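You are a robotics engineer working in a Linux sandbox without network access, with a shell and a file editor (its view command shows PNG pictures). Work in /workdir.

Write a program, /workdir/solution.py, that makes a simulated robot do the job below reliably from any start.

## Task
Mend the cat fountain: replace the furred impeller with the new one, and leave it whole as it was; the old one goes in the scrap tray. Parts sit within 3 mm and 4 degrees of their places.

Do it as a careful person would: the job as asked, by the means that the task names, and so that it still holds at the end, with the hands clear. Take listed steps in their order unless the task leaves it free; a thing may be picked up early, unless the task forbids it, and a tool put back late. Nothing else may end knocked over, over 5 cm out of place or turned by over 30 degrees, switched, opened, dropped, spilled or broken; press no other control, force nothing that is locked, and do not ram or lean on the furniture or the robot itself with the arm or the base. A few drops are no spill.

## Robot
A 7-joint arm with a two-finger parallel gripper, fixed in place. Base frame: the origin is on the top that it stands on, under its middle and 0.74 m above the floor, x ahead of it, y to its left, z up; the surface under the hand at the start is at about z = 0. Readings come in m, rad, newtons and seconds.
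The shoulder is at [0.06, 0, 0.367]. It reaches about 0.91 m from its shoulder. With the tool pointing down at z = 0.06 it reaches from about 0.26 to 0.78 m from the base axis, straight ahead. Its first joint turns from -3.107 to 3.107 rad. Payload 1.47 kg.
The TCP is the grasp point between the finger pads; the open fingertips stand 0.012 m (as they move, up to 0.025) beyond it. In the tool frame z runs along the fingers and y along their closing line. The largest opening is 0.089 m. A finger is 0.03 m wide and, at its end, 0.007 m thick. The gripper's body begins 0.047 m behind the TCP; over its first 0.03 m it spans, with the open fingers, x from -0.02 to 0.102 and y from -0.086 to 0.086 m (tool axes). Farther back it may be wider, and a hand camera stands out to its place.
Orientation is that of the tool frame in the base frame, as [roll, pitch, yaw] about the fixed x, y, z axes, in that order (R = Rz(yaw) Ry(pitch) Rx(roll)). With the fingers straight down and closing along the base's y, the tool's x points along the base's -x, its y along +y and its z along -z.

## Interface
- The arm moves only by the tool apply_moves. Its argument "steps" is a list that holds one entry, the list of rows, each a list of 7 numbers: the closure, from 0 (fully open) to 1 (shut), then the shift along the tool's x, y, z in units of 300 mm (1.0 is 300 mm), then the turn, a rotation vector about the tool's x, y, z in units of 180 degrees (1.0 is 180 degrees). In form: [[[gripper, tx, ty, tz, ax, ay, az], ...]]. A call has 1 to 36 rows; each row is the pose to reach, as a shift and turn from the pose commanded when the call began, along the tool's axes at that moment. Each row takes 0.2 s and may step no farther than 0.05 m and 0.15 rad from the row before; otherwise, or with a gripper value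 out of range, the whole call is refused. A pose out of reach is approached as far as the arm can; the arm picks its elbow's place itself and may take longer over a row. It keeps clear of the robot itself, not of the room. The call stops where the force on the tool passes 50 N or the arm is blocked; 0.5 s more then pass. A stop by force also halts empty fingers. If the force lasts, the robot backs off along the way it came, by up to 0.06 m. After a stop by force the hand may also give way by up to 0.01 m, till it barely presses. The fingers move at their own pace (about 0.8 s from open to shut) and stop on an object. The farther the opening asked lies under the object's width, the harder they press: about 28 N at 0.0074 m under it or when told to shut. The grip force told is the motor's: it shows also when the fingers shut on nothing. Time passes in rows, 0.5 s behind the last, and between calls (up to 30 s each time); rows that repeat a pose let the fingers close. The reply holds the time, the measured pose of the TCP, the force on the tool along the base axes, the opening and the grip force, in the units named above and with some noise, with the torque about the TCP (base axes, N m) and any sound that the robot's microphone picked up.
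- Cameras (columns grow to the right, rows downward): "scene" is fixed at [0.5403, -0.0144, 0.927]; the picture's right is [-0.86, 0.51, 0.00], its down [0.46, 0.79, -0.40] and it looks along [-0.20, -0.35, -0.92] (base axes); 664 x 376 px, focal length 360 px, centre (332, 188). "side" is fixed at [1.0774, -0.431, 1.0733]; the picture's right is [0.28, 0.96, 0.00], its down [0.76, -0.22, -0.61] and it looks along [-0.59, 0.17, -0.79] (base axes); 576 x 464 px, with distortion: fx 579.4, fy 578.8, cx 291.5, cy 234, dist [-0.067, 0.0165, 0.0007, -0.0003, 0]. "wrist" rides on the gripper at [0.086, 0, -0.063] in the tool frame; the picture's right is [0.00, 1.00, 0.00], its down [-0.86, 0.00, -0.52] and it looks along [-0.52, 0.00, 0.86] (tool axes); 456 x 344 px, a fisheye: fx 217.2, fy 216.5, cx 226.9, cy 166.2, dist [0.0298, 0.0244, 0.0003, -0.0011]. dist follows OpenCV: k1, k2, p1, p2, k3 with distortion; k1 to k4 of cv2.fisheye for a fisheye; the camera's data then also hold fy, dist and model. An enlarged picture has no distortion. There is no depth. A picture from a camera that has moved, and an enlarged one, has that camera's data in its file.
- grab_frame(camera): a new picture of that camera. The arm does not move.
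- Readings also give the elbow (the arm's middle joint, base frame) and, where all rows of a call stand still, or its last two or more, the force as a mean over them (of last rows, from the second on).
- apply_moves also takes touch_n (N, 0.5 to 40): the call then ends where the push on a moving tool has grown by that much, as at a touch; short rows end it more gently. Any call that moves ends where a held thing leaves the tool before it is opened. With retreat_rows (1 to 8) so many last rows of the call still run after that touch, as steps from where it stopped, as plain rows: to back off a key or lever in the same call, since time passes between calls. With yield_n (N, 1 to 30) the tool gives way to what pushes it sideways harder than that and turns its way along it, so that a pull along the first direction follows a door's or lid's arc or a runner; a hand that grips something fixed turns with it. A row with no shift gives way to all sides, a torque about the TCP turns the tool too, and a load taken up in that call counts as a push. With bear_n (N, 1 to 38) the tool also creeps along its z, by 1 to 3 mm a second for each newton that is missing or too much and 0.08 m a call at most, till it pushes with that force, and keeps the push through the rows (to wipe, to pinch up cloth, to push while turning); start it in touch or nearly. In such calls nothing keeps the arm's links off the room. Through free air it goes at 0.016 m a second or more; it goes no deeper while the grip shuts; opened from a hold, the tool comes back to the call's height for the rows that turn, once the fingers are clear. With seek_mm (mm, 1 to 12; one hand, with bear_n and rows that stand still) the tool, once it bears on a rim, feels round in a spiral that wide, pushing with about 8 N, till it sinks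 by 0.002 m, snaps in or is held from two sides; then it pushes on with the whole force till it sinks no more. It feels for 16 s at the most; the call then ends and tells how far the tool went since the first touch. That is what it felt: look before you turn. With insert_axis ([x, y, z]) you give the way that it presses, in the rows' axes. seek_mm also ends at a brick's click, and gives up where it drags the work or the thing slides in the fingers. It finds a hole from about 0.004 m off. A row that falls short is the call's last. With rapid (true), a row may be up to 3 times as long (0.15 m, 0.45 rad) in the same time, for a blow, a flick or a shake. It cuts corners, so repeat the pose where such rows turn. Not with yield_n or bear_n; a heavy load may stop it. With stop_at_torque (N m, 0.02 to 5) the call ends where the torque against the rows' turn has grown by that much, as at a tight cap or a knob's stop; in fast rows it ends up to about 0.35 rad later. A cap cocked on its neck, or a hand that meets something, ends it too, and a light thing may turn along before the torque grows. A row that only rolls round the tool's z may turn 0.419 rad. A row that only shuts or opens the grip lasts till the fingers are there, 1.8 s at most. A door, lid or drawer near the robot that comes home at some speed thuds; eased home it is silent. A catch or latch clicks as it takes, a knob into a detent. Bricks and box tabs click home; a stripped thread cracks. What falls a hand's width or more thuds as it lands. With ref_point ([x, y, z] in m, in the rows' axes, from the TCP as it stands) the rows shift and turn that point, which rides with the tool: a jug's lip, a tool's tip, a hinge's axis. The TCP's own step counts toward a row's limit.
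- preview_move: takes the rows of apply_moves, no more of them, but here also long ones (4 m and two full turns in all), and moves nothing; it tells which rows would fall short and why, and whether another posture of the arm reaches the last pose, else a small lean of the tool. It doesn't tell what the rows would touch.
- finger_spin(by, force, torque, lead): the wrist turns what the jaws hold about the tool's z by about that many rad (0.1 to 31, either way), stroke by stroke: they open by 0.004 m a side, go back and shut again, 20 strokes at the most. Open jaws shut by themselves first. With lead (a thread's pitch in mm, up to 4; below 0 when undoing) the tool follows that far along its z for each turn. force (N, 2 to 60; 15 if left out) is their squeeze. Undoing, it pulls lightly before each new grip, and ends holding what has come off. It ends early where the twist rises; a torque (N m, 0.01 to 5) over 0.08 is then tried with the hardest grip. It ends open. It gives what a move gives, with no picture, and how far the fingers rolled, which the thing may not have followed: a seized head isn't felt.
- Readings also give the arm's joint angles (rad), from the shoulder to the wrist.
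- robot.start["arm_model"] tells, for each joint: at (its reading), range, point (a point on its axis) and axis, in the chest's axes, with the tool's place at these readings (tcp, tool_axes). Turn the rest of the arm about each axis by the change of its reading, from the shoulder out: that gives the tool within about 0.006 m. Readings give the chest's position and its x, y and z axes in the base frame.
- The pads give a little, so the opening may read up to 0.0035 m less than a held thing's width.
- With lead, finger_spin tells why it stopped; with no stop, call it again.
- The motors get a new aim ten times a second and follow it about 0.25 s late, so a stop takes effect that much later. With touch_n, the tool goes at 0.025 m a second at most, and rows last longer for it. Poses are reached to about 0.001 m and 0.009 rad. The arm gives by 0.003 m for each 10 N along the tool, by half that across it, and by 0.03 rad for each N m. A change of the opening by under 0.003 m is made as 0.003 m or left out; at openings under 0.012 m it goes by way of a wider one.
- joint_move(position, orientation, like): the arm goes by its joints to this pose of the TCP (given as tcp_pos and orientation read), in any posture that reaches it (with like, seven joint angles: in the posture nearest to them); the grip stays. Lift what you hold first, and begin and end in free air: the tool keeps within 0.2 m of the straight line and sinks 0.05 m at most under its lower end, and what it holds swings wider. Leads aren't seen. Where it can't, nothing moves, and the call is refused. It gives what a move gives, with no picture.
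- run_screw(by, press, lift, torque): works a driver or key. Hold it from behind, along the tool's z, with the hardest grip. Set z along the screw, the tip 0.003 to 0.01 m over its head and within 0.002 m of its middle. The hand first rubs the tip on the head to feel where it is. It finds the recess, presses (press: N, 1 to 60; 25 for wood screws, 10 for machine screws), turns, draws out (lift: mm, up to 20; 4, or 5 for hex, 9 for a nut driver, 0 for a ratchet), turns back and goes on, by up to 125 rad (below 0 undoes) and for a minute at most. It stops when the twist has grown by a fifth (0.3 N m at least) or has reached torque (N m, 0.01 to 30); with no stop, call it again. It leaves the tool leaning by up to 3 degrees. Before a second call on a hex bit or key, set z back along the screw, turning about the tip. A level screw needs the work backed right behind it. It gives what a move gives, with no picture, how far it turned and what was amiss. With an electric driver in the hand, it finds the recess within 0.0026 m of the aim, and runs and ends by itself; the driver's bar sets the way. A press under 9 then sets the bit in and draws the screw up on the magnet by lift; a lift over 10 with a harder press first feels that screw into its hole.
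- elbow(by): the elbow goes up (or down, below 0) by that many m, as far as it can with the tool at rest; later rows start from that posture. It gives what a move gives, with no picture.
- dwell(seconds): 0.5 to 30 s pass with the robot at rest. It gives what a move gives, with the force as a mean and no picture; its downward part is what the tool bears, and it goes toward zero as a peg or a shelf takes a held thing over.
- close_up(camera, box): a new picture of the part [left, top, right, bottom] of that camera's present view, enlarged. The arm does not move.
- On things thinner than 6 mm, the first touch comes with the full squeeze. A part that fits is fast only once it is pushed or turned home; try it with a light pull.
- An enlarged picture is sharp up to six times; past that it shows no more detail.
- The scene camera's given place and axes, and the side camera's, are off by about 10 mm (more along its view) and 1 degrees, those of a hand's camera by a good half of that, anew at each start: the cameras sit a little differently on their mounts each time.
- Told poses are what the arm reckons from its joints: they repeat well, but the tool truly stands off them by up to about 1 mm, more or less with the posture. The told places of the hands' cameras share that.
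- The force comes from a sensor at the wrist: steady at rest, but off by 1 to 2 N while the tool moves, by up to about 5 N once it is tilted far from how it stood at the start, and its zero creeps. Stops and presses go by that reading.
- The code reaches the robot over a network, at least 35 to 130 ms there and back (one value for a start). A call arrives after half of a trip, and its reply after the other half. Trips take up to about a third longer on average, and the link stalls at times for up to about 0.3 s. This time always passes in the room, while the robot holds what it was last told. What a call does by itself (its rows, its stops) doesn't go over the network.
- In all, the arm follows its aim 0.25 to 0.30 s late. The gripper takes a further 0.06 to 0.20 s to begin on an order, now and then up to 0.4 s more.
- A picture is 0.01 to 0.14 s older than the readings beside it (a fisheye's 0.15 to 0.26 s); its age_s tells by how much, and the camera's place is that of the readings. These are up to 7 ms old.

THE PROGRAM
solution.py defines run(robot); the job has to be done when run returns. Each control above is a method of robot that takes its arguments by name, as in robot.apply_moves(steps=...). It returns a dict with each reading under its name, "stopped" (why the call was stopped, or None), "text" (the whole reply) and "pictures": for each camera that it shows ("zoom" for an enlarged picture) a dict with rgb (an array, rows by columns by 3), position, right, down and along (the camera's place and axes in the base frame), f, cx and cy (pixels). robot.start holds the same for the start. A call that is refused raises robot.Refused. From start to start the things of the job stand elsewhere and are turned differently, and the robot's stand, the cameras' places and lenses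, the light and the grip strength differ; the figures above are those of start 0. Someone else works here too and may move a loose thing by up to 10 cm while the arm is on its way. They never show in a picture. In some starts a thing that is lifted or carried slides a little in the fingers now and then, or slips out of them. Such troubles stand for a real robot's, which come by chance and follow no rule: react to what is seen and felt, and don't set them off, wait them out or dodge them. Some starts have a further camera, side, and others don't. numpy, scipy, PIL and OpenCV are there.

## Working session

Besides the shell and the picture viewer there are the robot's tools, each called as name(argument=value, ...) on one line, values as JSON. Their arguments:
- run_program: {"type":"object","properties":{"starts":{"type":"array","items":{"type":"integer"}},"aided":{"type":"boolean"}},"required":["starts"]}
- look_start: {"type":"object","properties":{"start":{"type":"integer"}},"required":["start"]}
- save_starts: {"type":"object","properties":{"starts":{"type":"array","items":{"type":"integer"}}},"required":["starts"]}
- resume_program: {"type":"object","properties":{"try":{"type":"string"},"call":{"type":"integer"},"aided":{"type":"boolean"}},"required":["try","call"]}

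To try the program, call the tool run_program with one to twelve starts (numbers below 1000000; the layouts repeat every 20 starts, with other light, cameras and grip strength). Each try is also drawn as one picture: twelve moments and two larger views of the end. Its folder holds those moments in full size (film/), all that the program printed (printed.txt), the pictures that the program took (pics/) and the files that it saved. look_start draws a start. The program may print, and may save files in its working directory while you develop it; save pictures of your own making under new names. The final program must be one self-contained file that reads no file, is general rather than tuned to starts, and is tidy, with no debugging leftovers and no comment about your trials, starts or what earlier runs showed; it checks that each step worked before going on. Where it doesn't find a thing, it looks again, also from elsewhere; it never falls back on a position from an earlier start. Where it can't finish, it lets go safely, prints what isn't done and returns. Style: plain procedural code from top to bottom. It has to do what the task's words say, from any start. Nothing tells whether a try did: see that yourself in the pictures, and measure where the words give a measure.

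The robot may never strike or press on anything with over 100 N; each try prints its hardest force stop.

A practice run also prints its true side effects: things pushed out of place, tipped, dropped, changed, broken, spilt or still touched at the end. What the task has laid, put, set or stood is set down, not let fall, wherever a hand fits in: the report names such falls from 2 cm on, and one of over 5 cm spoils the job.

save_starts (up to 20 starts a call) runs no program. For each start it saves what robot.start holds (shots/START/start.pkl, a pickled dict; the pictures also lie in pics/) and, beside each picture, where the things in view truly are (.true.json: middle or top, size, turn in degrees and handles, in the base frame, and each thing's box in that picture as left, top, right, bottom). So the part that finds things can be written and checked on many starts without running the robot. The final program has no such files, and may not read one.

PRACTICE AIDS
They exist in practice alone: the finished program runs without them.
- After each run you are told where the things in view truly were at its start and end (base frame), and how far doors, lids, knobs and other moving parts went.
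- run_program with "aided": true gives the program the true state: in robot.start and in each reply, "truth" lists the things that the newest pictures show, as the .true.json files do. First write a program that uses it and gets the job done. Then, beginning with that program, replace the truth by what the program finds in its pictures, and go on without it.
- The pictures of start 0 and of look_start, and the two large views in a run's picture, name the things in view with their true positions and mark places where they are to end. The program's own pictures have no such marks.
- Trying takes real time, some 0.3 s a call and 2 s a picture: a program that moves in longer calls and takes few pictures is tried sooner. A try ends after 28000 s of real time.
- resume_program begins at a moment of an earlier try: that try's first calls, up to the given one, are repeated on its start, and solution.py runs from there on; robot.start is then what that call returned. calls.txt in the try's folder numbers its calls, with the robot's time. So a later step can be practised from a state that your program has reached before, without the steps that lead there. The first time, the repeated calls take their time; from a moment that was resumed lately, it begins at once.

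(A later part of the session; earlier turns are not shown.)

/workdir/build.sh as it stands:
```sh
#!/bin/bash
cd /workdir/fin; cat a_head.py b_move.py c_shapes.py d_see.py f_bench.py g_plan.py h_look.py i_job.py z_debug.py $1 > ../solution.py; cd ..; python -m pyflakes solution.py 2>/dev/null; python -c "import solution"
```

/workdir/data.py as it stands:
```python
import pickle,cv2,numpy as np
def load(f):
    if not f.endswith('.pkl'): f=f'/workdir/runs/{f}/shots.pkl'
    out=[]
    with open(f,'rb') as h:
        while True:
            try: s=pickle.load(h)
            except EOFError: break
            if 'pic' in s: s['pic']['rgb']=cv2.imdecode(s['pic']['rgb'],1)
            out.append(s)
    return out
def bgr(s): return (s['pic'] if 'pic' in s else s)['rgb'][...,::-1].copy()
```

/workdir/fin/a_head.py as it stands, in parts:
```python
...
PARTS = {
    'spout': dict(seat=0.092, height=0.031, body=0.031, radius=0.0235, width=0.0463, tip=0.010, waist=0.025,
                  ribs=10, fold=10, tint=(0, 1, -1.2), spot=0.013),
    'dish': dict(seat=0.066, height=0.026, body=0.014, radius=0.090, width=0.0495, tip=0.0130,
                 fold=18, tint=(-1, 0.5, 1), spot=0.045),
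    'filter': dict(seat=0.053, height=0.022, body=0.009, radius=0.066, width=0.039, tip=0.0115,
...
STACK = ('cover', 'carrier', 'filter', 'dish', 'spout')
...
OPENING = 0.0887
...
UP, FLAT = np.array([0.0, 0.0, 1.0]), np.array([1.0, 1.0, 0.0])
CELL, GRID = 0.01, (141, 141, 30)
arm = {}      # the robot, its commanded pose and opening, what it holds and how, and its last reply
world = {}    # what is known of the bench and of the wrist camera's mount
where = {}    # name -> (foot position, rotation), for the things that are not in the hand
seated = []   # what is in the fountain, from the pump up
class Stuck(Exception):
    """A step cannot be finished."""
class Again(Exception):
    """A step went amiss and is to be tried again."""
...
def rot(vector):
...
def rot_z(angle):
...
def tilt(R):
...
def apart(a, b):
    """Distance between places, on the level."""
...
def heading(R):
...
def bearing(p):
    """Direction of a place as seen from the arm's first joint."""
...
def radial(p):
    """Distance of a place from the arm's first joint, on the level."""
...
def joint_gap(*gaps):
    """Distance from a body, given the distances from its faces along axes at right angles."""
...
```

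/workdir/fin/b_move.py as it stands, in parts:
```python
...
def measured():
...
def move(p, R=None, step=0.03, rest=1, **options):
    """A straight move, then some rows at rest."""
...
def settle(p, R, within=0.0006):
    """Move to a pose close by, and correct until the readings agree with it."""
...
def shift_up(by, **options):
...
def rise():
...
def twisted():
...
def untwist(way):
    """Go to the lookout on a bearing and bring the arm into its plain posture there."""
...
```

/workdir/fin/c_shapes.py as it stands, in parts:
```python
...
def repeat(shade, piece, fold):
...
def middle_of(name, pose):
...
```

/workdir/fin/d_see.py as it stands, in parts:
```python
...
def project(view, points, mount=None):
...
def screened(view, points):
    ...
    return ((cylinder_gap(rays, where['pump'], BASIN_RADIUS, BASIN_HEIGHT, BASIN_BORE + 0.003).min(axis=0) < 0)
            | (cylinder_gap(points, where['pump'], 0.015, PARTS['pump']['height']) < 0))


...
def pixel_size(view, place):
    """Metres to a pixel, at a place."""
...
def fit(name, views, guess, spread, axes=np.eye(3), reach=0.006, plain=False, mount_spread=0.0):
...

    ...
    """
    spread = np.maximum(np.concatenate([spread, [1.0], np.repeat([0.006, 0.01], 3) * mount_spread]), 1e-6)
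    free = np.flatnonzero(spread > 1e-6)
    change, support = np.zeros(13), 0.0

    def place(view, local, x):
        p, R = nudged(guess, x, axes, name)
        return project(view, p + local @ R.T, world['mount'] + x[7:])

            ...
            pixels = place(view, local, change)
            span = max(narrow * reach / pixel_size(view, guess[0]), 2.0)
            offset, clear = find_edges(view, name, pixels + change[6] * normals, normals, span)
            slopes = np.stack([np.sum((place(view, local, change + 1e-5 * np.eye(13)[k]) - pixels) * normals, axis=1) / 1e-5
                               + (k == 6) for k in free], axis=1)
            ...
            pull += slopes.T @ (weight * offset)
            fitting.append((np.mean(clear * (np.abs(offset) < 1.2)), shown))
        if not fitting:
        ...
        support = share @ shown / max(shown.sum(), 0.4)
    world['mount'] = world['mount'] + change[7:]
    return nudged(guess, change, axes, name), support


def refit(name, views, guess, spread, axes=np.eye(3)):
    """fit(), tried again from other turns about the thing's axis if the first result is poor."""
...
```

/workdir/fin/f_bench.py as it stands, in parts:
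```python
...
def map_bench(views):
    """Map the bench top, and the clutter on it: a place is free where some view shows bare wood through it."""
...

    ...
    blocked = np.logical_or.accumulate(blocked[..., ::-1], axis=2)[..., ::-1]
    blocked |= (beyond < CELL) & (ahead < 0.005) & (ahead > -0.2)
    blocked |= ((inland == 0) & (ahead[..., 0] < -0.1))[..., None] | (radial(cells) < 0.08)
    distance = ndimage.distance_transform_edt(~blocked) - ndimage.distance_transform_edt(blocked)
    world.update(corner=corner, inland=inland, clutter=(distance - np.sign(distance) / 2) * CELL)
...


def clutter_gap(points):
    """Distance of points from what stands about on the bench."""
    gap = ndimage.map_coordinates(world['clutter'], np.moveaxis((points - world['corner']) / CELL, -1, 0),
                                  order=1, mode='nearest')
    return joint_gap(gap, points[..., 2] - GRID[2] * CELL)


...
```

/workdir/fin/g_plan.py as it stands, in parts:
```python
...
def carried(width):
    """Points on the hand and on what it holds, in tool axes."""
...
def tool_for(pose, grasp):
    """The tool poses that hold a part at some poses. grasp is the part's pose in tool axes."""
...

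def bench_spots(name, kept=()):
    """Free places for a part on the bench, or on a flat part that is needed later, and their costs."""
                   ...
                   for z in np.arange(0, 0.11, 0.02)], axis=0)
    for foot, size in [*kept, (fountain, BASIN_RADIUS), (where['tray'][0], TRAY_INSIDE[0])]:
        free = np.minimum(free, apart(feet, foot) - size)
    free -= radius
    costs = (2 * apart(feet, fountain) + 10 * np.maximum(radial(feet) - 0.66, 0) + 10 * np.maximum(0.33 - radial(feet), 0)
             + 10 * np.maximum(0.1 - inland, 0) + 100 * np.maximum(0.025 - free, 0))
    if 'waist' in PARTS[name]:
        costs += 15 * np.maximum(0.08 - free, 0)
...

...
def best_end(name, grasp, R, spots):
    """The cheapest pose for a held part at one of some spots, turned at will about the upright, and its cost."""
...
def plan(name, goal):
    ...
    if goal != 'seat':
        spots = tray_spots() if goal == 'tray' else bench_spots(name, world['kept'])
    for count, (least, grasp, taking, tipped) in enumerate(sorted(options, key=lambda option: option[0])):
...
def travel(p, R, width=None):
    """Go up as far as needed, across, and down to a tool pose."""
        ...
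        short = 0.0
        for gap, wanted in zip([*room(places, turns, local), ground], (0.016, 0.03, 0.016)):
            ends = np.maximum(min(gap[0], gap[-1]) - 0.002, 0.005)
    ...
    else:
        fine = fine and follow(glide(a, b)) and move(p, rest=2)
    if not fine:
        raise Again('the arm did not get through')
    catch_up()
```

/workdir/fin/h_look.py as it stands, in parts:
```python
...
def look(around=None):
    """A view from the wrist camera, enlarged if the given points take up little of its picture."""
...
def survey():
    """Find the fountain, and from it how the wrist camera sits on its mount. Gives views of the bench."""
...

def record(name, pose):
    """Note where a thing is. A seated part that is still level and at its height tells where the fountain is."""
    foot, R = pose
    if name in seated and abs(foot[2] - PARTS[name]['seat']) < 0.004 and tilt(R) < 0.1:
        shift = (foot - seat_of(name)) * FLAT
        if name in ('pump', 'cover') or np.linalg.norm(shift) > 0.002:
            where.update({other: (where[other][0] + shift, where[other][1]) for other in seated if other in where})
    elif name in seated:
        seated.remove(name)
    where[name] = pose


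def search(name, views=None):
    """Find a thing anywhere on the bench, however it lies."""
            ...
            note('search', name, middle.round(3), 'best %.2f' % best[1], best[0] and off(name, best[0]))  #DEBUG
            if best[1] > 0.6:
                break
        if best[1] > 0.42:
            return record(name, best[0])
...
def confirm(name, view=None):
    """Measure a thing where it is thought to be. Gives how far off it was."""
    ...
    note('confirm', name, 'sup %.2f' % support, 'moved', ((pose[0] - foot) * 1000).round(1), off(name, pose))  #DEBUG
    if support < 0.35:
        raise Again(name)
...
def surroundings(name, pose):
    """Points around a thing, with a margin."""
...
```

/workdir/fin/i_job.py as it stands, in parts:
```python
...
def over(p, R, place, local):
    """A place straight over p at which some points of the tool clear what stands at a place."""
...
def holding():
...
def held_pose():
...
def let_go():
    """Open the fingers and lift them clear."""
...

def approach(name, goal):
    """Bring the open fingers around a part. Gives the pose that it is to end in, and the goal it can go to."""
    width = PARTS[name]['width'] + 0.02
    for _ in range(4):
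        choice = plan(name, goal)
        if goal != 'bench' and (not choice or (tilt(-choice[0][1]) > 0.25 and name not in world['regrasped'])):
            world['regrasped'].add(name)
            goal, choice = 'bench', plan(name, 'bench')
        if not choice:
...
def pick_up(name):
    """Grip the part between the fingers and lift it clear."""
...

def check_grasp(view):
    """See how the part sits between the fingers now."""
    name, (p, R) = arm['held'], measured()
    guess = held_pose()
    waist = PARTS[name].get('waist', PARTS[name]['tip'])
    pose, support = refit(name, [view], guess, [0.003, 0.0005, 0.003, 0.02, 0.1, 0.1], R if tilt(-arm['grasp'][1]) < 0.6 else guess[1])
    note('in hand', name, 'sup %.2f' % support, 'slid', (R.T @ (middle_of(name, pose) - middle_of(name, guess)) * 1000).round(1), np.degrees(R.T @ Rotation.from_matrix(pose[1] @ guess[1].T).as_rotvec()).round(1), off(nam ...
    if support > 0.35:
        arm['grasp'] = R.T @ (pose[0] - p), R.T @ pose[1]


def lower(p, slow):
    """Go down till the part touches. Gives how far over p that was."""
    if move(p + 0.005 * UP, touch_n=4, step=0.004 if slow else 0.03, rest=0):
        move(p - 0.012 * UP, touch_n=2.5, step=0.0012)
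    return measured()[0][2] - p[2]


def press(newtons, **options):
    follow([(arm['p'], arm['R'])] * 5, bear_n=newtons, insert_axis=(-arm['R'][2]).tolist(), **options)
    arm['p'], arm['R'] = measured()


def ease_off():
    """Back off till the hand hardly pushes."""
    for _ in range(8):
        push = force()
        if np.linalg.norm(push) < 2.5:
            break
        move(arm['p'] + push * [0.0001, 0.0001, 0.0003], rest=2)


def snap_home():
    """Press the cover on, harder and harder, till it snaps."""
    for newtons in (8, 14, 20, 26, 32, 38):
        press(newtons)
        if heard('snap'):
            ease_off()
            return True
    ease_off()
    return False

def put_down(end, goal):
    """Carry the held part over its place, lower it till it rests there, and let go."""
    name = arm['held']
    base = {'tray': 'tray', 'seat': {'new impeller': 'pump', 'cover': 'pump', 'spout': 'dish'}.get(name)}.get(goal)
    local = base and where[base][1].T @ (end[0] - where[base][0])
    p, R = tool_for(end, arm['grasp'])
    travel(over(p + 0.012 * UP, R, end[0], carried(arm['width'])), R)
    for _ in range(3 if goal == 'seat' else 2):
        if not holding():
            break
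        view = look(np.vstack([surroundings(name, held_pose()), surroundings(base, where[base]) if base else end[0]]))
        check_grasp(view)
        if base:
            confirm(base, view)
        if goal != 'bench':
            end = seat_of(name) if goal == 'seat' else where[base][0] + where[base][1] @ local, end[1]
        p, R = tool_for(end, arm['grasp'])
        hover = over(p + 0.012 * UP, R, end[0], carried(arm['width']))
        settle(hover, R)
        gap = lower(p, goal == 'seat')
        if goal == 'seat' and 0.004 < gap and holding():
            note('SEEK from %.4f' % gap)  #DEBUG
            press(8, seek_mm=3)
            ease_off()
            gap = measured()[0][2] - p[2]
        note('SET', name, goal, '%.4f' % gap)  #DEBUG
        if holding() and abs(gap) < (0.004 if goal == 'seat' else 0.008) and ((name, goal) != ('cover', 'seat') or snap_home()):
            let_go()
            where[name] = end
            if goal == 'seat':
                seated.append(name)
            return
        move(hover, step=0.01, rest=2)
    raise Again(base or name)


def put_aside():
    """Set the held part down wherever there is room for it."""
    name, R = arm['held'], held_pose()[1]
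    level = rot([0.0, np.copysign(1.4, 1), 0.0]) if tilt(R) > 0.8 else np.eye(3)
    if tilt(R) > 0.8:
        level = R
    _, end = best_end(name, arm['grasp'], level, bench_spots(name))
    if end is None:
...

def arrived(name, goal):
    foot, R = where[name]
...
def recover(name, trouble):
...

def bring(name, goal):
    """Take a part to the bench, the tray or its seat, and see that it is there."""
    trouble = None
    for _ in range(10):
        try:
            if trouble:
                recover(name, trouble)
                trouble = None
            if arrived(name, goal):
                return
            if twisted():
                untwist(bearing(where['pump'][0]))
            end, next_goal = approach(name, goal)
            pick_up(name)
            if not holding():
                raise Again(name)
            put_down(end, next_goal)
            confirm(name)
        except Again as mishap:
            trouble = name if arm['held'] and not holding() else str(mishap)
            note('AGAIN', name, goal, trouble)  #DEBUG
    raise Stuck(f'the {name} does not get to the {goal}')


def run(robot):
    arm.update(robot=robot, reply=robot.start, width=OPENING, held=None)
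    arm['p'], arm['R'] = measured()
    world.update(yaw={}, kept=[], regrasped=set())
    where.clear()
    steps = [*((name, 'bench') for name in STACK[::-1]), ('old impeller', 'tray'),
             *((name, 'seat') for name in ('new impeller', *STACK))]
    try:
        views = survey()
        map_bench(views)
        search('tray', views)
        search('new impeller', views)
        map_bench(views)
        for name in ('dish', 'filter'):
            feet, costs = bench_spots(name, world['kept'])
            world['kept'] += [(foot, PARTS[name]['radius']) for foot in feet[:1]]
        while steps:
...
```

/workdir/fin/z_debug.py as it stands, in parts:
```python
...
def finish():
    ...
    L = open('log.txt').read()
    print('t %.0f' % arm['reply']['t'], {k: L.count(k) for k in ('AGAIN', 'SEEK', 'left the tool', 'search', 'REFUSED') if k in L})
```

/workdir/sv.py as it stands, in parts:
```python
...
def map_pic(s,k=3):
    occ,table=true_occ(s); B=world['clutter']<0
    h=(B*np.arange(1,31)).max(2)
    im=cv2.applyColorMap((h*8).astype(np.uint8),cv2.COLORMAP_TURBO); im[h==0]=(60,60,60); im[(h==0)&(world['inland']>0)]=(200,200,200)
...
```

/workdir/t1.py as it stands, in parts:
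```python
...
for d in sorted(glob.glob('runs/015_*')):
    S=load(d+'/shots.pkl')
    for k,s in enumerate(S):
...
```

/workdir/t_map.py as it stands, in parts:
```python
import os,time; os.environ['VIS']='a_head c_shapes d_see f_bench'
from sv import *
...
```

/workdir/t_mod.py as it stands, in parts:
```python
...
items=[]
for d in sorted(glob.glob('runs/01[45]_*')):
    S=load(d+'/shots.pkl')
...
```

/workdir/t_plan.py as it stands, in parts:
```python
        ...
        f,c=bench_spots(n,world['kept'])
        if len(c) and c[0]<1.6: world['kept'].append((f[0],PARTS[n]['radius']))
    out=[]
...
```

```bash
cd /workdir && python - <<'E'
def sub(f,a,b,n=1):
    s=open('fin/'+f).read(); assert s.count(a)>=1,(f,a); open('fin/'+f,'w').write(s.replace(a,b))
# wall
sub('f_bench.py',"""    blocked |= (beyond < CELL) & (ahead < 0.005) & (ahead > -0.2)
    blocked |= ((inland == 0) & (ahead[..., 0] < -0.1))[..., None] | (radial(cells) < 0.08)
""","""    blocked |= (beyond < CELL) & (ahead < 0.005) & (ahead > -0.2) | (radial(cells) < 0.08)

    # The wall and its sill run along the bench's edge behind the leaflet, at any height.
    blocked = np.pad(blocked, ((0, 0), (0, 0), (0, 8))) | ((inland < 0.06) & (ahead[..., 0] < 0))[..., None]
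""")
sub('f_bench.py',"""    gap = ndimage.map_coordinates(world['clutter'], np.moveaxis((points - world['corner']) / CELL, -1, 0),
                                  order=1, mode='nearest')
    return joint_gap(gap, points[..., 2] - GRID[2] * CELL)
""","""    return ndimage.map_coordinates(world['clutter'], np.moveaxis((points - world['corner']) / CELL, -1, 0),
                                   order=1, mode='nearest')
""")
sub('g_plan.py',"def bench_spots(name, kept=()):","def bench_spots(name):")
sub('g_plan.py',"for foot, size in [*kept,","for foot, size in [*world['avoid'],")
sub('g_plan.py',"""    costs = (2 * apart(feet, fountain) + 10 * np.maximum(radial(feet) - 0.66, 0) + 10 * np.maximum(0.33 - radial(feet), 0)
             + 10 * np.maximum(0.1 - inland, 0) + 100 * np.maximum(0.025 - free, 0))
""","""    on_the_way = np.min([clutter_gap(fountain + share * (feet - fountain) + 0.13 * UP)
                         for share in np.linspace(0, 1, 12)], axis=0)
    costs = (2 * apart(feet, fountain) + 10 * np.maximum(np.abs(radial(feet) - 0.495) - 0.165, 0)
             + 10 * np.maximum(0.1 - inland, 0) + 100 * np.maximum(0.025 - free, 0)
             + 15 * np.maximum(radius + 0.01 - on_the_way, 0))
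""")
sub('g_plan.py',"bench_spots(name, world['kept'])","bench_spots(name)")
sub('g_plan.py',"(0.016, 0.03, 0.016)):","(0.016, 0.03, 0.035 if arm['held'] else 0.1)):")
sub('g_plan.py',"""move(p, rest=2)
    if not fine:
""","""move(p, rest=2, touch_n=8)
    if not fine:
        world['avoid'].append((p, 0.05))
""")
# fit: size of the thing is a little uncertain in a single view
sub('d_see.py',"""    spread = np.maximum(np.concatenate([spread, [1.0], np.repeat([0.006, 0.01], 3) * mount_spread]), 1e-6)
    free = np.flatnonzero(spread > 1e-6)
    change, support = np.zeros(13), 0.0
""","""    size_spread = 0.0005 / PARTS[name]['radius'] * (len(views) == 1)
    spread = np.concatenate([spread, [1.0, size_spread], np.repeat([0.006, 0.01], 3) * mount_spread])
    free = np.flatnonzero(spread)
    change, support = np.zeros(14), 0.0    # shift, turn, the edges' blur, size, and the camera's mount
""")
sub('d_see.py',"return project(view, p + local @ R.T, world['mount'] + x[7:])","return project(view, p + (1 + x[7]) * local @ R.T, world['mount'] + x[8:])")
sub('d_see.py',"np.eye(13)","np.eye(14)")
sub('d_see.py',"world['mount'] + change[7:]","world['mount'] + change[8:]")
sub('d_see.py',"0.015, PARTS['pump']['height']) < 0))","0.015, PARTS['pump']['height']) < -0.001))")
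E
sed -i 's/B\*np.arange(1,31)/B[...,:30]*np.arange(1,31)/; s/(occ&(world\[.clutter.\]>.012))/(occ\&(world["clutter"][...,:30]>.012))/' sv.py
cat > t_hand.py <<'E'
import glob,sys,os
os.environ['VIS']='a_head c_shapes d_see'
from vis import *
for d in sorted(glob.glob('runs/01[45]_*')):
    S=load(d+'/shots.pkl')
    for k,s in enumerate(S):
        n=s['held']
        if not n or S[k-1]['held'] or n in('dish','filter','carrier'): continue
        a=S[k-1]; world['mount']=a['mount']; where.clear(); where.update(a['where']); seated[:]=[n] if a['where'][n][0][2]>.01 else []
        f,R=where[n]; z=PARTS[n]['seat'] if seated else 0
        (f,T),s0=refit(n,[V(a)],(f*FLAT+z*UP,rot_z(heading(R))),[.008,.008,.0004,.01,.01,.3]); seated[:]=[]
        p,R=a['tool']; g=R.T@(f-p); g[1]=0; G=R.T@T
        p,R=s['tool']; guess=(p+R@g,R@G); where.clear(); where.update(s['where'])
        def tr(x):
            t=x['truth'][n]; return x['tool'][1].T@(np.array(t['centre'])-x['tool'][0])
        out='%s#%d %-12s %.2f true %s'%(d[-2:],k,n,s0,((tr(s)-tr(a))*1000).round(1))
        for sp in ([.001,.001,.003,.02,.1,.1],):
            pose,sup=refit(n,[V(s)],guess,sp,R)
            out+=' | %.2f %s %s'%(sup,(R.T@(middle_of(n,pose)-middle_of(n,guess))*1000).round(1),np.degrees(R.T@Rotation.from_matrix(pose[1]@guess[1].T).as_rotvec()).round(0))
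        print(out.replace('  ',' '))
E
python t_hand.py; python t_map.py | tail -1
```

```text
42#17 spout    0.91 true [0.2 0.3 0.7] | 0.98 [-0.1 0.4 -0.2] [0. 0. 0.]
42#33 cover    0.72 true [ 0.7 0.4 -0.5] | 0.81 [ 0.1 0.7 -0.3] [-0. -1. -0.]
42#37 old impeller 0.91 true [-0.6 1.2 0.2] | 0.97 [-0.2 0.4 -0.9] [ 0. 1. -0.]
21#25 spout    0.94 true [-0.4 -1.4 1. ] | 0.92 [ 0.3 -0.8 0.3] [-0. 0. -0.]
21#41 cover    0.82 true [ 0.1 -1.  0.6] | 0.79 [-0. -0.1 -0.1] [ 1. -1. -0.]
21#46 old impeller 0.79 true [0.8 0.4 0.5] | 0.86 [-0.  0.6 0.1] [-0. 0. -0.]
21#50 new impeller 0.51 true [-1.2 -0.2 0.2] | 0.64 [ 0.1 -0.3 0.7] [ 1. -2. 1.]
21#62 new impeller 0.80 true [-0.6 -0.3 0.4] | 0.84 [ 0. -0.8 -0.3] [-0. -1. -1.]
21#66 cover    0.88 true [ 0.8 0.2 -0. ] | 0.73 [ 0.1 -0.6 0.7] [ 1. -0. 0.]
21#83 spout    0.89 true [ 0.3 -0.8 0.6] | 0.89 [-0.1 -1.3 0.1] [-0. 1. -0.]
42#20 spout    0.87 true [-0.4 0.6 1. ] | 0.95 [0. 0.2 0. ] [0. 0. 0.]
47#17 spout    0.80 true [0.4 1.9 0.8] | 0.93 [0.2 1.2 0.7] [ 0. 0. -3.]
47#33 cover    0.73 true [-0.  2.1 0. ] | 0.86 [-0.2 0.7 -0.7] [-0. -1. 0.]
47#38 old impeller 0.78 true [-1.5 1.1 1. ] | 0.97 [-0.1 1.1 -0.5] [ 0. 0. -1.]
47#47 new impeller 0.40 true [-0.5 1.7 1. ] | 0.62 [-0.1 0.4 -0.1] [ 1. -4. -8.]
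47#57 new impeller 0.50 true [0.1 0.2 0.1] | 0.92 [0.1 0.7 0.4] [ 0. -2. 0.]
47#61 cover    0.88 true [ 0.1 1.2 -0. ] | 0.71 [-0. 1. 0.] [-0. -0. 0.]
47#78 spout    0.83 true [0. 1.7 0.8] | 0.90 [-0.2 1.  0.3] [-0. 1. -1.]
54#18 spout    0.87 true [-0.2 1.  0.5] | 0.93 [ 0. -0.3 -0. ] [-0. 0. 0.]
54#34 cover    0.82 true [0.1 0.9 2.5] | 0.93 [-0.1 0.7 0.9] [ 0. 0. -0.]
54#39 old impeller 0.71 true [ 0.7 1.6 -0.2] | 0.90 [ 0.2 -0.5 1.6] [ 1. -0. -0.]
54#43 new impeller 0.81 true [0.3 0.4 0.5] | 0.83 [-0.1 0.9 -0.8] [ 1. -1. -1.]
54#47 cover    0.89 true [-1.  1.1 0.9] | 0.60 [-0.  0.7 -0.1] [-1. -2. 0.]
54#63 spout    0.82 true [ 0. -1.6 0.7] | 0.79 [-0.  1.  0.5] [ 0. 1. -0.]
59 yaw 0.010 lean 0.50 foot 0.093 [-0.21  0.21] | 2.3092238903045654
```

View /workdir/v1.png

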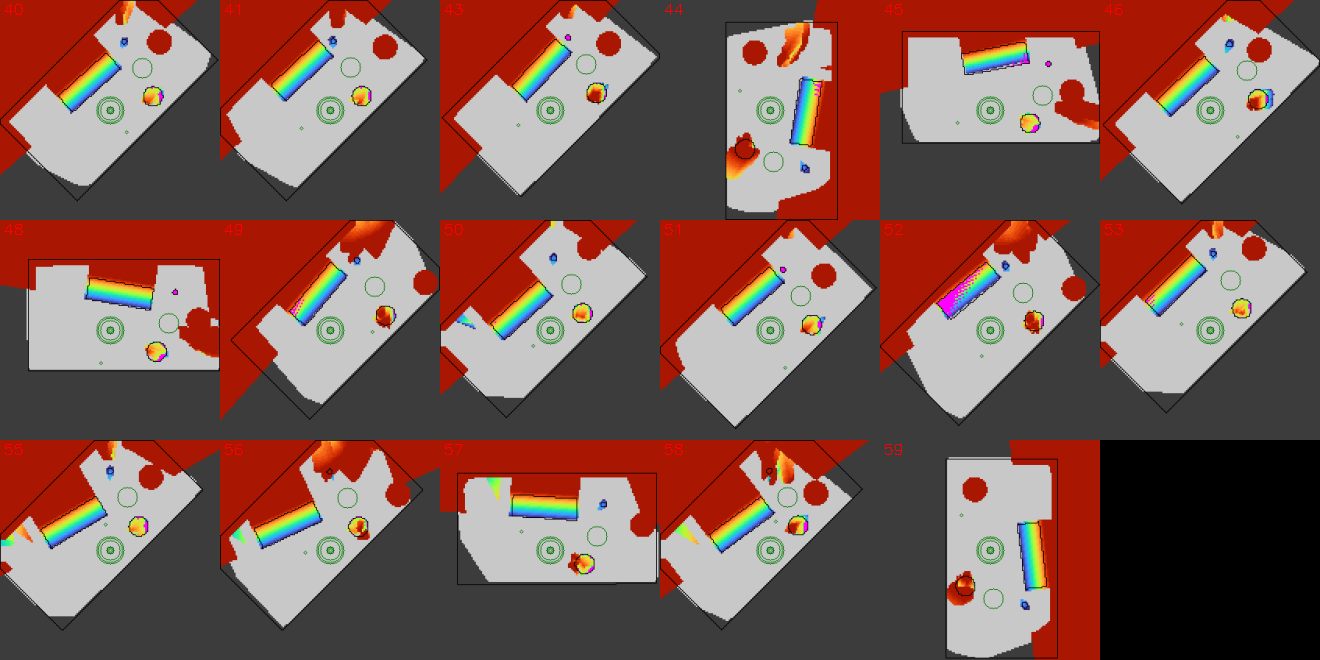

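```bash
cd /workdir && cat > t1.py <<'E'
import glob
from vis import *
ims=[];lab=[]
for st,k,n in ((47,46,'new impeller'),(47,56,'new impeller'),(21,49,'new impeller'),(54,47,'cover'),(47,31,'cover'),(54,38,'old impeller')):
    s=load('runs/015_start%d/shots.pkl'%st)[k]
    world['mount']=s['mount']; where.clear(); where.update(s['where']); v=V(s); seated[:]=['old impeller']
    pose,sup=refit(n,[v],tpose(s,n),[.008,.008,.0004,.01,.01,.3])
    ims.append(overlay(v,n,pose,size=440)); lab.append('%s#%d %.2f px %.3f'%(st,k,sup,1000*pixel_size(v,pose[0])))
mont(ims,'v1.png',3,440,lab)
E
python t1.py
```

```text
(no output)
```

View /workdir/v1.png

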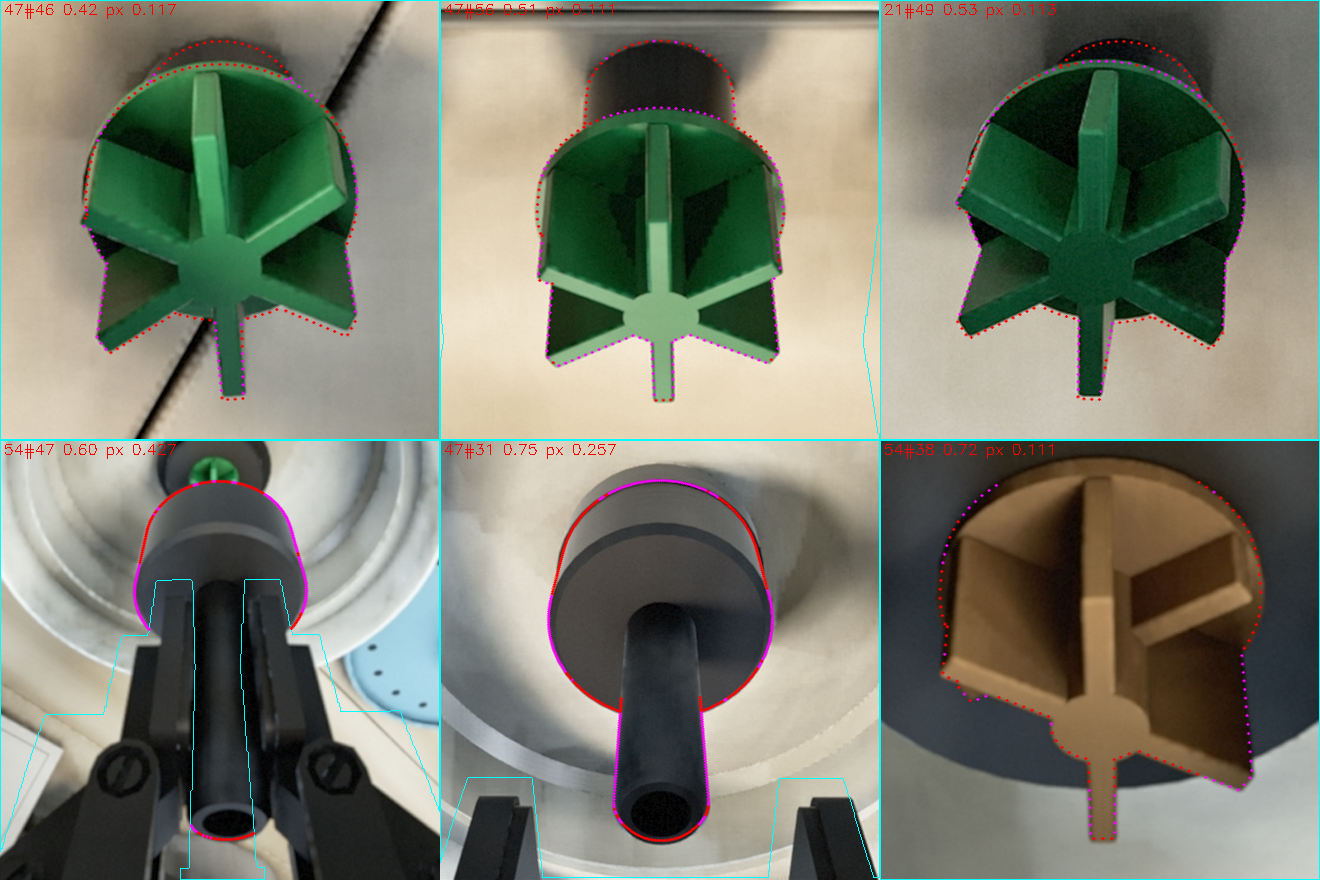

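```bash
cd /workdir && python - <<'E'
def sub(f,a,b,n=1):
    s=open('fin/'+f).read(); assert s.count(a)>=1,(f,a); open('fin/'+f,'w').write(s.replace(a,b))
sub('d_see.py',"span = max(narrow * reach / pixel_size(view, guess[0]), 2.0)","span = max(max(narrow * reach, 0.0005) / pixel_size(view, guess[0]), 2.0)")
sub('d_see.py',"(np.abs(offset) < 1.2)","(np.abs(offset) < 0.6 * span)")
E
cat > t_sup.py <<'E'
import glob,sys,os
from vis import *
res={}
Z=[]
for d in sorted(glob.glob('runs/01[45]_*')):
    for k,s in enumerate(load(d+'/shots.pkl')):
        if s['held'] or k<12: continue
        c=[n for n in PARTS if n in s['where'] and n in s['seen'] and np.linalg.norm(tpose(s,n)[0]-s['tool'][0])<.125 and apart(tpose(s,n)[0],s['tool'][0])<.03]
        if not c: continue
        n=max(c,key=lambda n:tpose(s,n)[0][2])
        if apart(s['where'][n][0],tpose(s,n)[0])>.01: continue
        Z.append((s,n))
for s,n in Z:
    world['mount']=s['mount']; where.clear(); where.update(s['where']); v=V(s); seated[:]=[n] if .01<where[n][0][2] and apart(where[n][0],where['pump'][0])<.02 else []
    sp=[.008,.008,.0004,.01,.01,.3]
    t=refit(n,[v],where[n],sp)[1]
    f=refit(n,[v],(where[n][0]+s['tool'][1][:,1]*FLAT*(PARTS[n]['radius']*.6+.015),where[n][1]),sp)
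    res.setdefault(n,[]).append((t,f[1] if apart(f[0][0],where[n][0])>.005 else 0))
for n,r in res.items():
    r=np.array(r); print('%-13s'%n,len(r),'true',np.sort(r[:,0])[:4].round(2),'mean %.2f'%r[:,0].mean(),'false',np.sort(r[:,1])[-4:].round(2))
E
python t_sup.py; python t_hand.py | grep -E "impeller"
```

```text
spout         27 true [0.86 0.86 0.9  0.93] mean 0.95 false [0.14 0.15 0.15 0.15]
dish          23 true [0.84 0.92 0.92 0.93] mean 0.96 false [0.1  0.1  0.1  0.13]
filter        21 true [0.8  0.81 0.82 0.85] mean 0.91 false [0.07 0.07 0.08 0.1 ]
carrier       21 true [0.93 0.94 0.94 0.94] mean 0.96 false [0.09 0.09 0.09 0.1 ]
cover         16 true [0.72 0.73 0.74 0.75] mean 0.80 false [0.1  0.1  0.1  0.12]
old impeller  15 true [0.85 0.86 0.88 0.89] mean 0.93 false [0.2  0.24 0.39 0.4 ]
new impeller  13 true [0.64 0.66 0.8  0.82] mean 0.85 false [0.18 0.18 0.2  0.23]
42#37 old impeller 0.93 true [-0.6 1.2 0.2] | 0.97 [-0.2 0.5 -0.9] [ 0. 1. -0.]
21#46 old impeller 0.88 true [0.8 0.4 0.5] | 0.85 [-0.  0.5 0.2] [-0. 0. -0.]
21#50 new impeller 0.79 true [-1.2 -0.2 0.2] | 0.77 [ 0.1 -0.3 0.8] [ 1. -3. 1.]
21#62 new impeller 0.86 true [-0.6 -0.3 0.4] | 0.85 [ 0. -0.8 -0.3] [-0. -1. -1.]
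47#38 old impeller 0.86 true [-1.5 1.1 1. ] | 0.97 [-0.1 1.1 -0.5] [ 0. 0. -1.]
47#47 new impeller 0.77 true [-0.5 1.7 1. ] | 0.68 [-0.1 0.4 -0.1] [ 1. -4. -7.]
47#57 new impeller 0.64 true [0.1 0.2 0.1] | 0.94 [0.1 0.7 0.4] [ 0. -2. 0.]
54#39 old impeller 0.93 true [ 0.7 1.6 -0.2] | 0.90 [ 0.2 -0.5 1.7] [ 1. -0. -0.]
54#43 new impeller 0.91 true [0.3 0.4 0.5] | 0.86 [-0.1 0.9 -0.8] [ 0. -1. -1.]
```

```bash
cd /workdir && python - <<'E'
def sub(f,a,b,n=1):
    s=open('fin/'+f).read(); assert s.count(a)>=1,(f,a); open('fin/'+f,'w').write(s.replace(a,b))
def between(f,a,b,new):
    s=open('fin/'+f).read(); i=s.index(a); j=s.index(b,i) if b else len(s); open('fin/'+f,'w').write(s[:i]+new+s[j:])
between('h_look.py','def record(','def search(','''def record(name, pose):
    """Note where a thing is. A seated part that is still level and at its height tells where the fountain is."""
    foot, R = where[name] = pose
    if name in seated and abs(foot[2] - PARTS[name]['seat']) < 0.004 and tilt(R) < 0.1:
        where.update({other: (foot * FLAT + PARTS[other]['seat'] * UP, rot_z(heading(where[other][1])))
                      for other in seated})
    elif name in seated:
        seated.remove(name)
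    elif abs(foot[2]) < 0.003 and tilt(R) < 0.1:
        where[name] = foot * FLAT, rot_z(heading(R))


''')
sub('h_look.py',"if best[1] > 0.6:","if best[1] > 0.65:")
sub('h_look.py',"if best[1] > 0.42:","if best[1] > 0.5:")
sub('h_look.py',"if support < 0.35:","if support < 0.45:")
between('i_job.py','def approach(','    for _ in range(4):','''def approach(name, goal):
    """Bring the open fingers around a part. Gives the pose that it is to end in, and the goal it can go to."""
    width = PARTS[name]['width'] + 0.02
''')
sub('i_job.py',"""(tilt(-choice[0][1]) > 0.25 and name not in world['regrasped'])):
            world['regrasped'].add(name)
""","""(goal == 'seat' and tilt(-choice[0][1]) > 0.35 and not world['regripped'])):
""")
between('i_job.py','def check_grasp(','def press(','''def check_grasp(view):
    """See how the part sits between the fingers now."""
    name, (p, R), guess = arm['held'], measured(), held_pose()
    best = (guess, 0.45)
    for pitch in (0.0, -0.2, 0.2, -0.4, 0.4):
        turn = rot(R[:, 1] * pitch)
        seed = p + turn @ (guess[0] - p), turn @ guess[1]
        best = max(best, refit(name, [view], seed, [0.001, 0.001, 0.003, 0.02, 0.1, 0.1], R), key=lambda result: result[1])
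        if best[1] > 0.58:
            break
    pose, support = best  #DEBUG
    note('in hand', name, 'sup %.2f' % support, 'slid', (R.T @ (middle_of(name, pose) - middle_of(name, guess)) * 1000).round(1), np.degrees(R.T @ Rotation.from_matrix(pose[1] @ guess[1].T).as_rotvec()).round(1), off(name, pose))  #DEBUG
    arm['grasp'] = R.T @ (best[0][0] - p), R.T @ best[0][1]


def height_over(p):
    return measured()[0][2] - p[2]


def lower(p):
    """Go down till the part touches, which it should at p."""
    if height_over(p) < 0.006 or move(p + 0.005 * UP, touch_n=4, rest=0):
        move(p - 0.012 * UP, touch_n=2.5, step=0.0012)


def ease_in(p):
    """Get the part past a rim that it has met on its way down to p: by a firmer push, or by feeling for the way."""
    for _ in range(4):
        if height_over(p) < 0.002 or not holding():
            break
        note('PUSH from %.4f' % height_over(p))  #DEBUG
        if not shift_up(-0.005, touch_n=7, step=0.0012):
            break
        lower(p)
    if height_over(p) > 0.004 and holding():
        note('SEEK from %.4f' % height_over(p))  #DEBUG
        press(6, seek_mm=3)
    ease_off()


''')
between('i_job.py','def put_down(','def arrived(','''def put_down(end, goal):
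    """Carry the held part over its place, lower it till it rests there, and let go."""
    name = arm['held']
    base = {'bench': None, 'tray': 'tray', 'seat': 'pump' if name == 'cover' else seated[-1]}[goal]
    in_sight = base and PARTS[name]['radius'] < 0.05
    p, R = tool_for(end, arm['grasp'])
    travel(over(p + 0.012 * UP, R, end[0], carried(arm['width'])), R)
    for attempt in range(2):
        if not holding():
            break
        view = look(np.vstack([surroundings(name, held_pose()), surroundings(base, where[base]) if base else end[0]]))
        check_grasp(view)
        if in_sight:
            before = where[base][0]
            confirm(base, view)
            end = end[0] + (where[base][0] - before) * FLAT, end[1]
        p, R = tool_for(end, arm['grasp'])
        hover = over(p + 0.012 * UP, R, end[0], carried(arm['width']))
        settle(hover, R)
        lower(p)
        if goal == 'seat':
            ease_in(p)
        note('SET', name, goal, '%.4f' % height_over(p))  #DEBUG
        down = height_over(p) < (0.004 if goal == 'seat' else 0.006 + 0.014 * attempt)
        if down and holding() and ((name, goal) != ('cover', 'seat') or snap_home()):
            let_go()
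            where[name] = where[name][0] * FLAT + end[0][2] * UP, end[1]
            if goal == 'seat':
                seated.append(name)
            return
        move(hover, step=0.01, rest=2, touch_n=10)
    world['avoid'].append((end[0], 0.02))
    raise Again(base or name)


def put_aside():
    """Set the held part down wherever there is room for it, upright unless it is held lying."""
    name, R = arm['held'], held_pose()[1]
    _, end = best_end(name, arm['grasp'], R if tilt(R) > 0.8 else np.eye(3), bench_spots(name))
    if end is None:
        raise Stuck(f'there is no room for the {name}')
    put_down(end, 'bench')


''')
between('i_job.py','def bring(',None,'''def bring(name, goal):
    """Take a part to the bench, the tray or its seat, and see that it is there."""
    trouble, world['regripped'] = None, False
    for _ in range(12):
        try:
            if trouble:
                recover(name, trouble)
                trouble = None
            if arrived(name, goal):
                return
            if twisted():
                untwist(bearing(where['pump'][0]))
            end, next_goal = approach(name, goal)
            pick_up(name)
            if not holding():
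                raise Again(name)
            put_down(end, next_goal)
            world['regripped'] = True
            confirm(name)
        except Again as mishap:
            trouble = name if arm['held'] and not holding() else str(mishap)
            note('AGAIN', name, goal, trouble)  #DEBUG
    raise Stuck(f'the {name} does not get to the {goal}')


def empty_hand():
    """Put down what the hand still holds: on a free place, or else on whatever is under it."""
    try:
        if holding():
            put_aside()
    except (Stuck, Again):
        if holding():
            shift_up(-arm['p'][2], touch_n=3)
            let_go()


def run(robot):
    arm.update(robot=robot, reply=robot.start, width=OPENING, held=None)
    arm['p'], arm['R'] = measured()
    world.update(yaw={}, avoid=[])
    where.clear()
    steps = [*((name, 'bench') for name in STACK[::-1]), ('old impeller', 'tray'),
             *((name, 'seat') for name in ('new impeller', *STACK))]
    try:
        views = survey()
        map_bench(views)
        search('tray', views)
        search('new impeller', views)
        map_bench(views)
        for name in ('dish', 'filter'):    # the spout must leave room for these
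            world['avoid'] += [(foot, PARTS[name]['radius']) for foot in bench_spots(name)[0][:1]]
        while steps:
            bring(*steps[0])
            note('DONE', *steps[0], off(steps[0][0], where[steps[0][0]]))  #DEBUG
            world['avoid'].clear()
            world['yaw']['new impeller'] = world['yaw'].get('old impeller')
            steps.pop(0)
    except (Stuck, Again) as reason:
        print(f'Stopped: {reason}. Not done:', ', '.join(f'{name} to the {goal}' for name, goal in steps))
        empty_hand()
    rise()
    finish()  #DEBUG
''')
sub('z_debug.py',"('AGAIN', 'SEEK',","('AGAIN', 'PUSH', 'SEEK',")
E
sed -i "s/world\['kept'\]/world['avoid']/g; s/bench_spots(n,world\['avoid'\])/bench_spots(n)/; s/('dish','filter','carrier')/('dish','filter')/; s/if len(c) and c\[0\]<1.6:/if len(c):/" t_plan.py; ./build.sh; python t_plan.py
```

```text
40 3s dish>b L0.1 | filter>b L0.1 | carrie>b L0.1 pile | old im>t L0.1 | carrie>s L0.1 | filter>s L0.1 | dish>s L0.1
41 2s dish>b L0.1 | carrie>b pile | new im>s L0.2 | dish>s L0.1
43 2s dish>b L0.1 | filter>b L0.2 | carrie>b L0.1 pile | old im>t L0.2 | new im>s L0.3 | carrie>s L0.1 | filter>s L0.2 | dish>s L0.1
44 3s spout>b far0.30 | carrie>b pile | cover>b L0.1 | old im>t L0.1 | new im>s L0.1 | cover>s L0.1
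45 3s dish>b L0.1 | carrie>b pile | old im>t L0.2 | new im>s L0.3 | dish>s L0.1
46 2s filter>b pile | carrie>b pile | old im>t L0.3 | new im>s L0.1
48 2s dish>b L0.1 | filter>b L0.1 | carrie>b pile | old im>t L0.3 | filter>s L0.1 | dish>s L0.1
49 2s carrie>b pile | cover>b far0.38 | old im>t L0.2 | new im>s L0.2
50 3s dish>b L0.2 far0.42 | filter>b L0.1 pile far0.42 | carrie>b L0.1 pile far0.42 | new im>s L0.1 | carrie>s L0.1 | filter>s L0.1 | dish>s L0.2
51 2s filter>b pile | carrie>b pile | old im>t L0.1
52 3s carrie>b pile | cover>b far0.32 | old im>t L0.2 | new im>s L0.2
53 2s filter>b pile | carrie>b pile
55 3s filter>b pile | carrie>b pile | old im>t L0.1
56 2s dish>b L0.2 | filter>b L0.2 | carrie>b L0.1 pile | old im>t L0.1 | carrie>s L0.1 | filter>s L0.1 | dish>s L0.2
57 3s dish>b L0.2 far0.41 | carrie>b pile | old im>t L0.1 | new im>s L0.3 | dish>s L0.2
58 2s filter>b pile | carrie>b pile | old im>t L0.2 | new im>s L0.2
59 3s carrie>b pile | cover>b L0.1 far0.38 | new im>s L0.2 | cover>s L0.1
```

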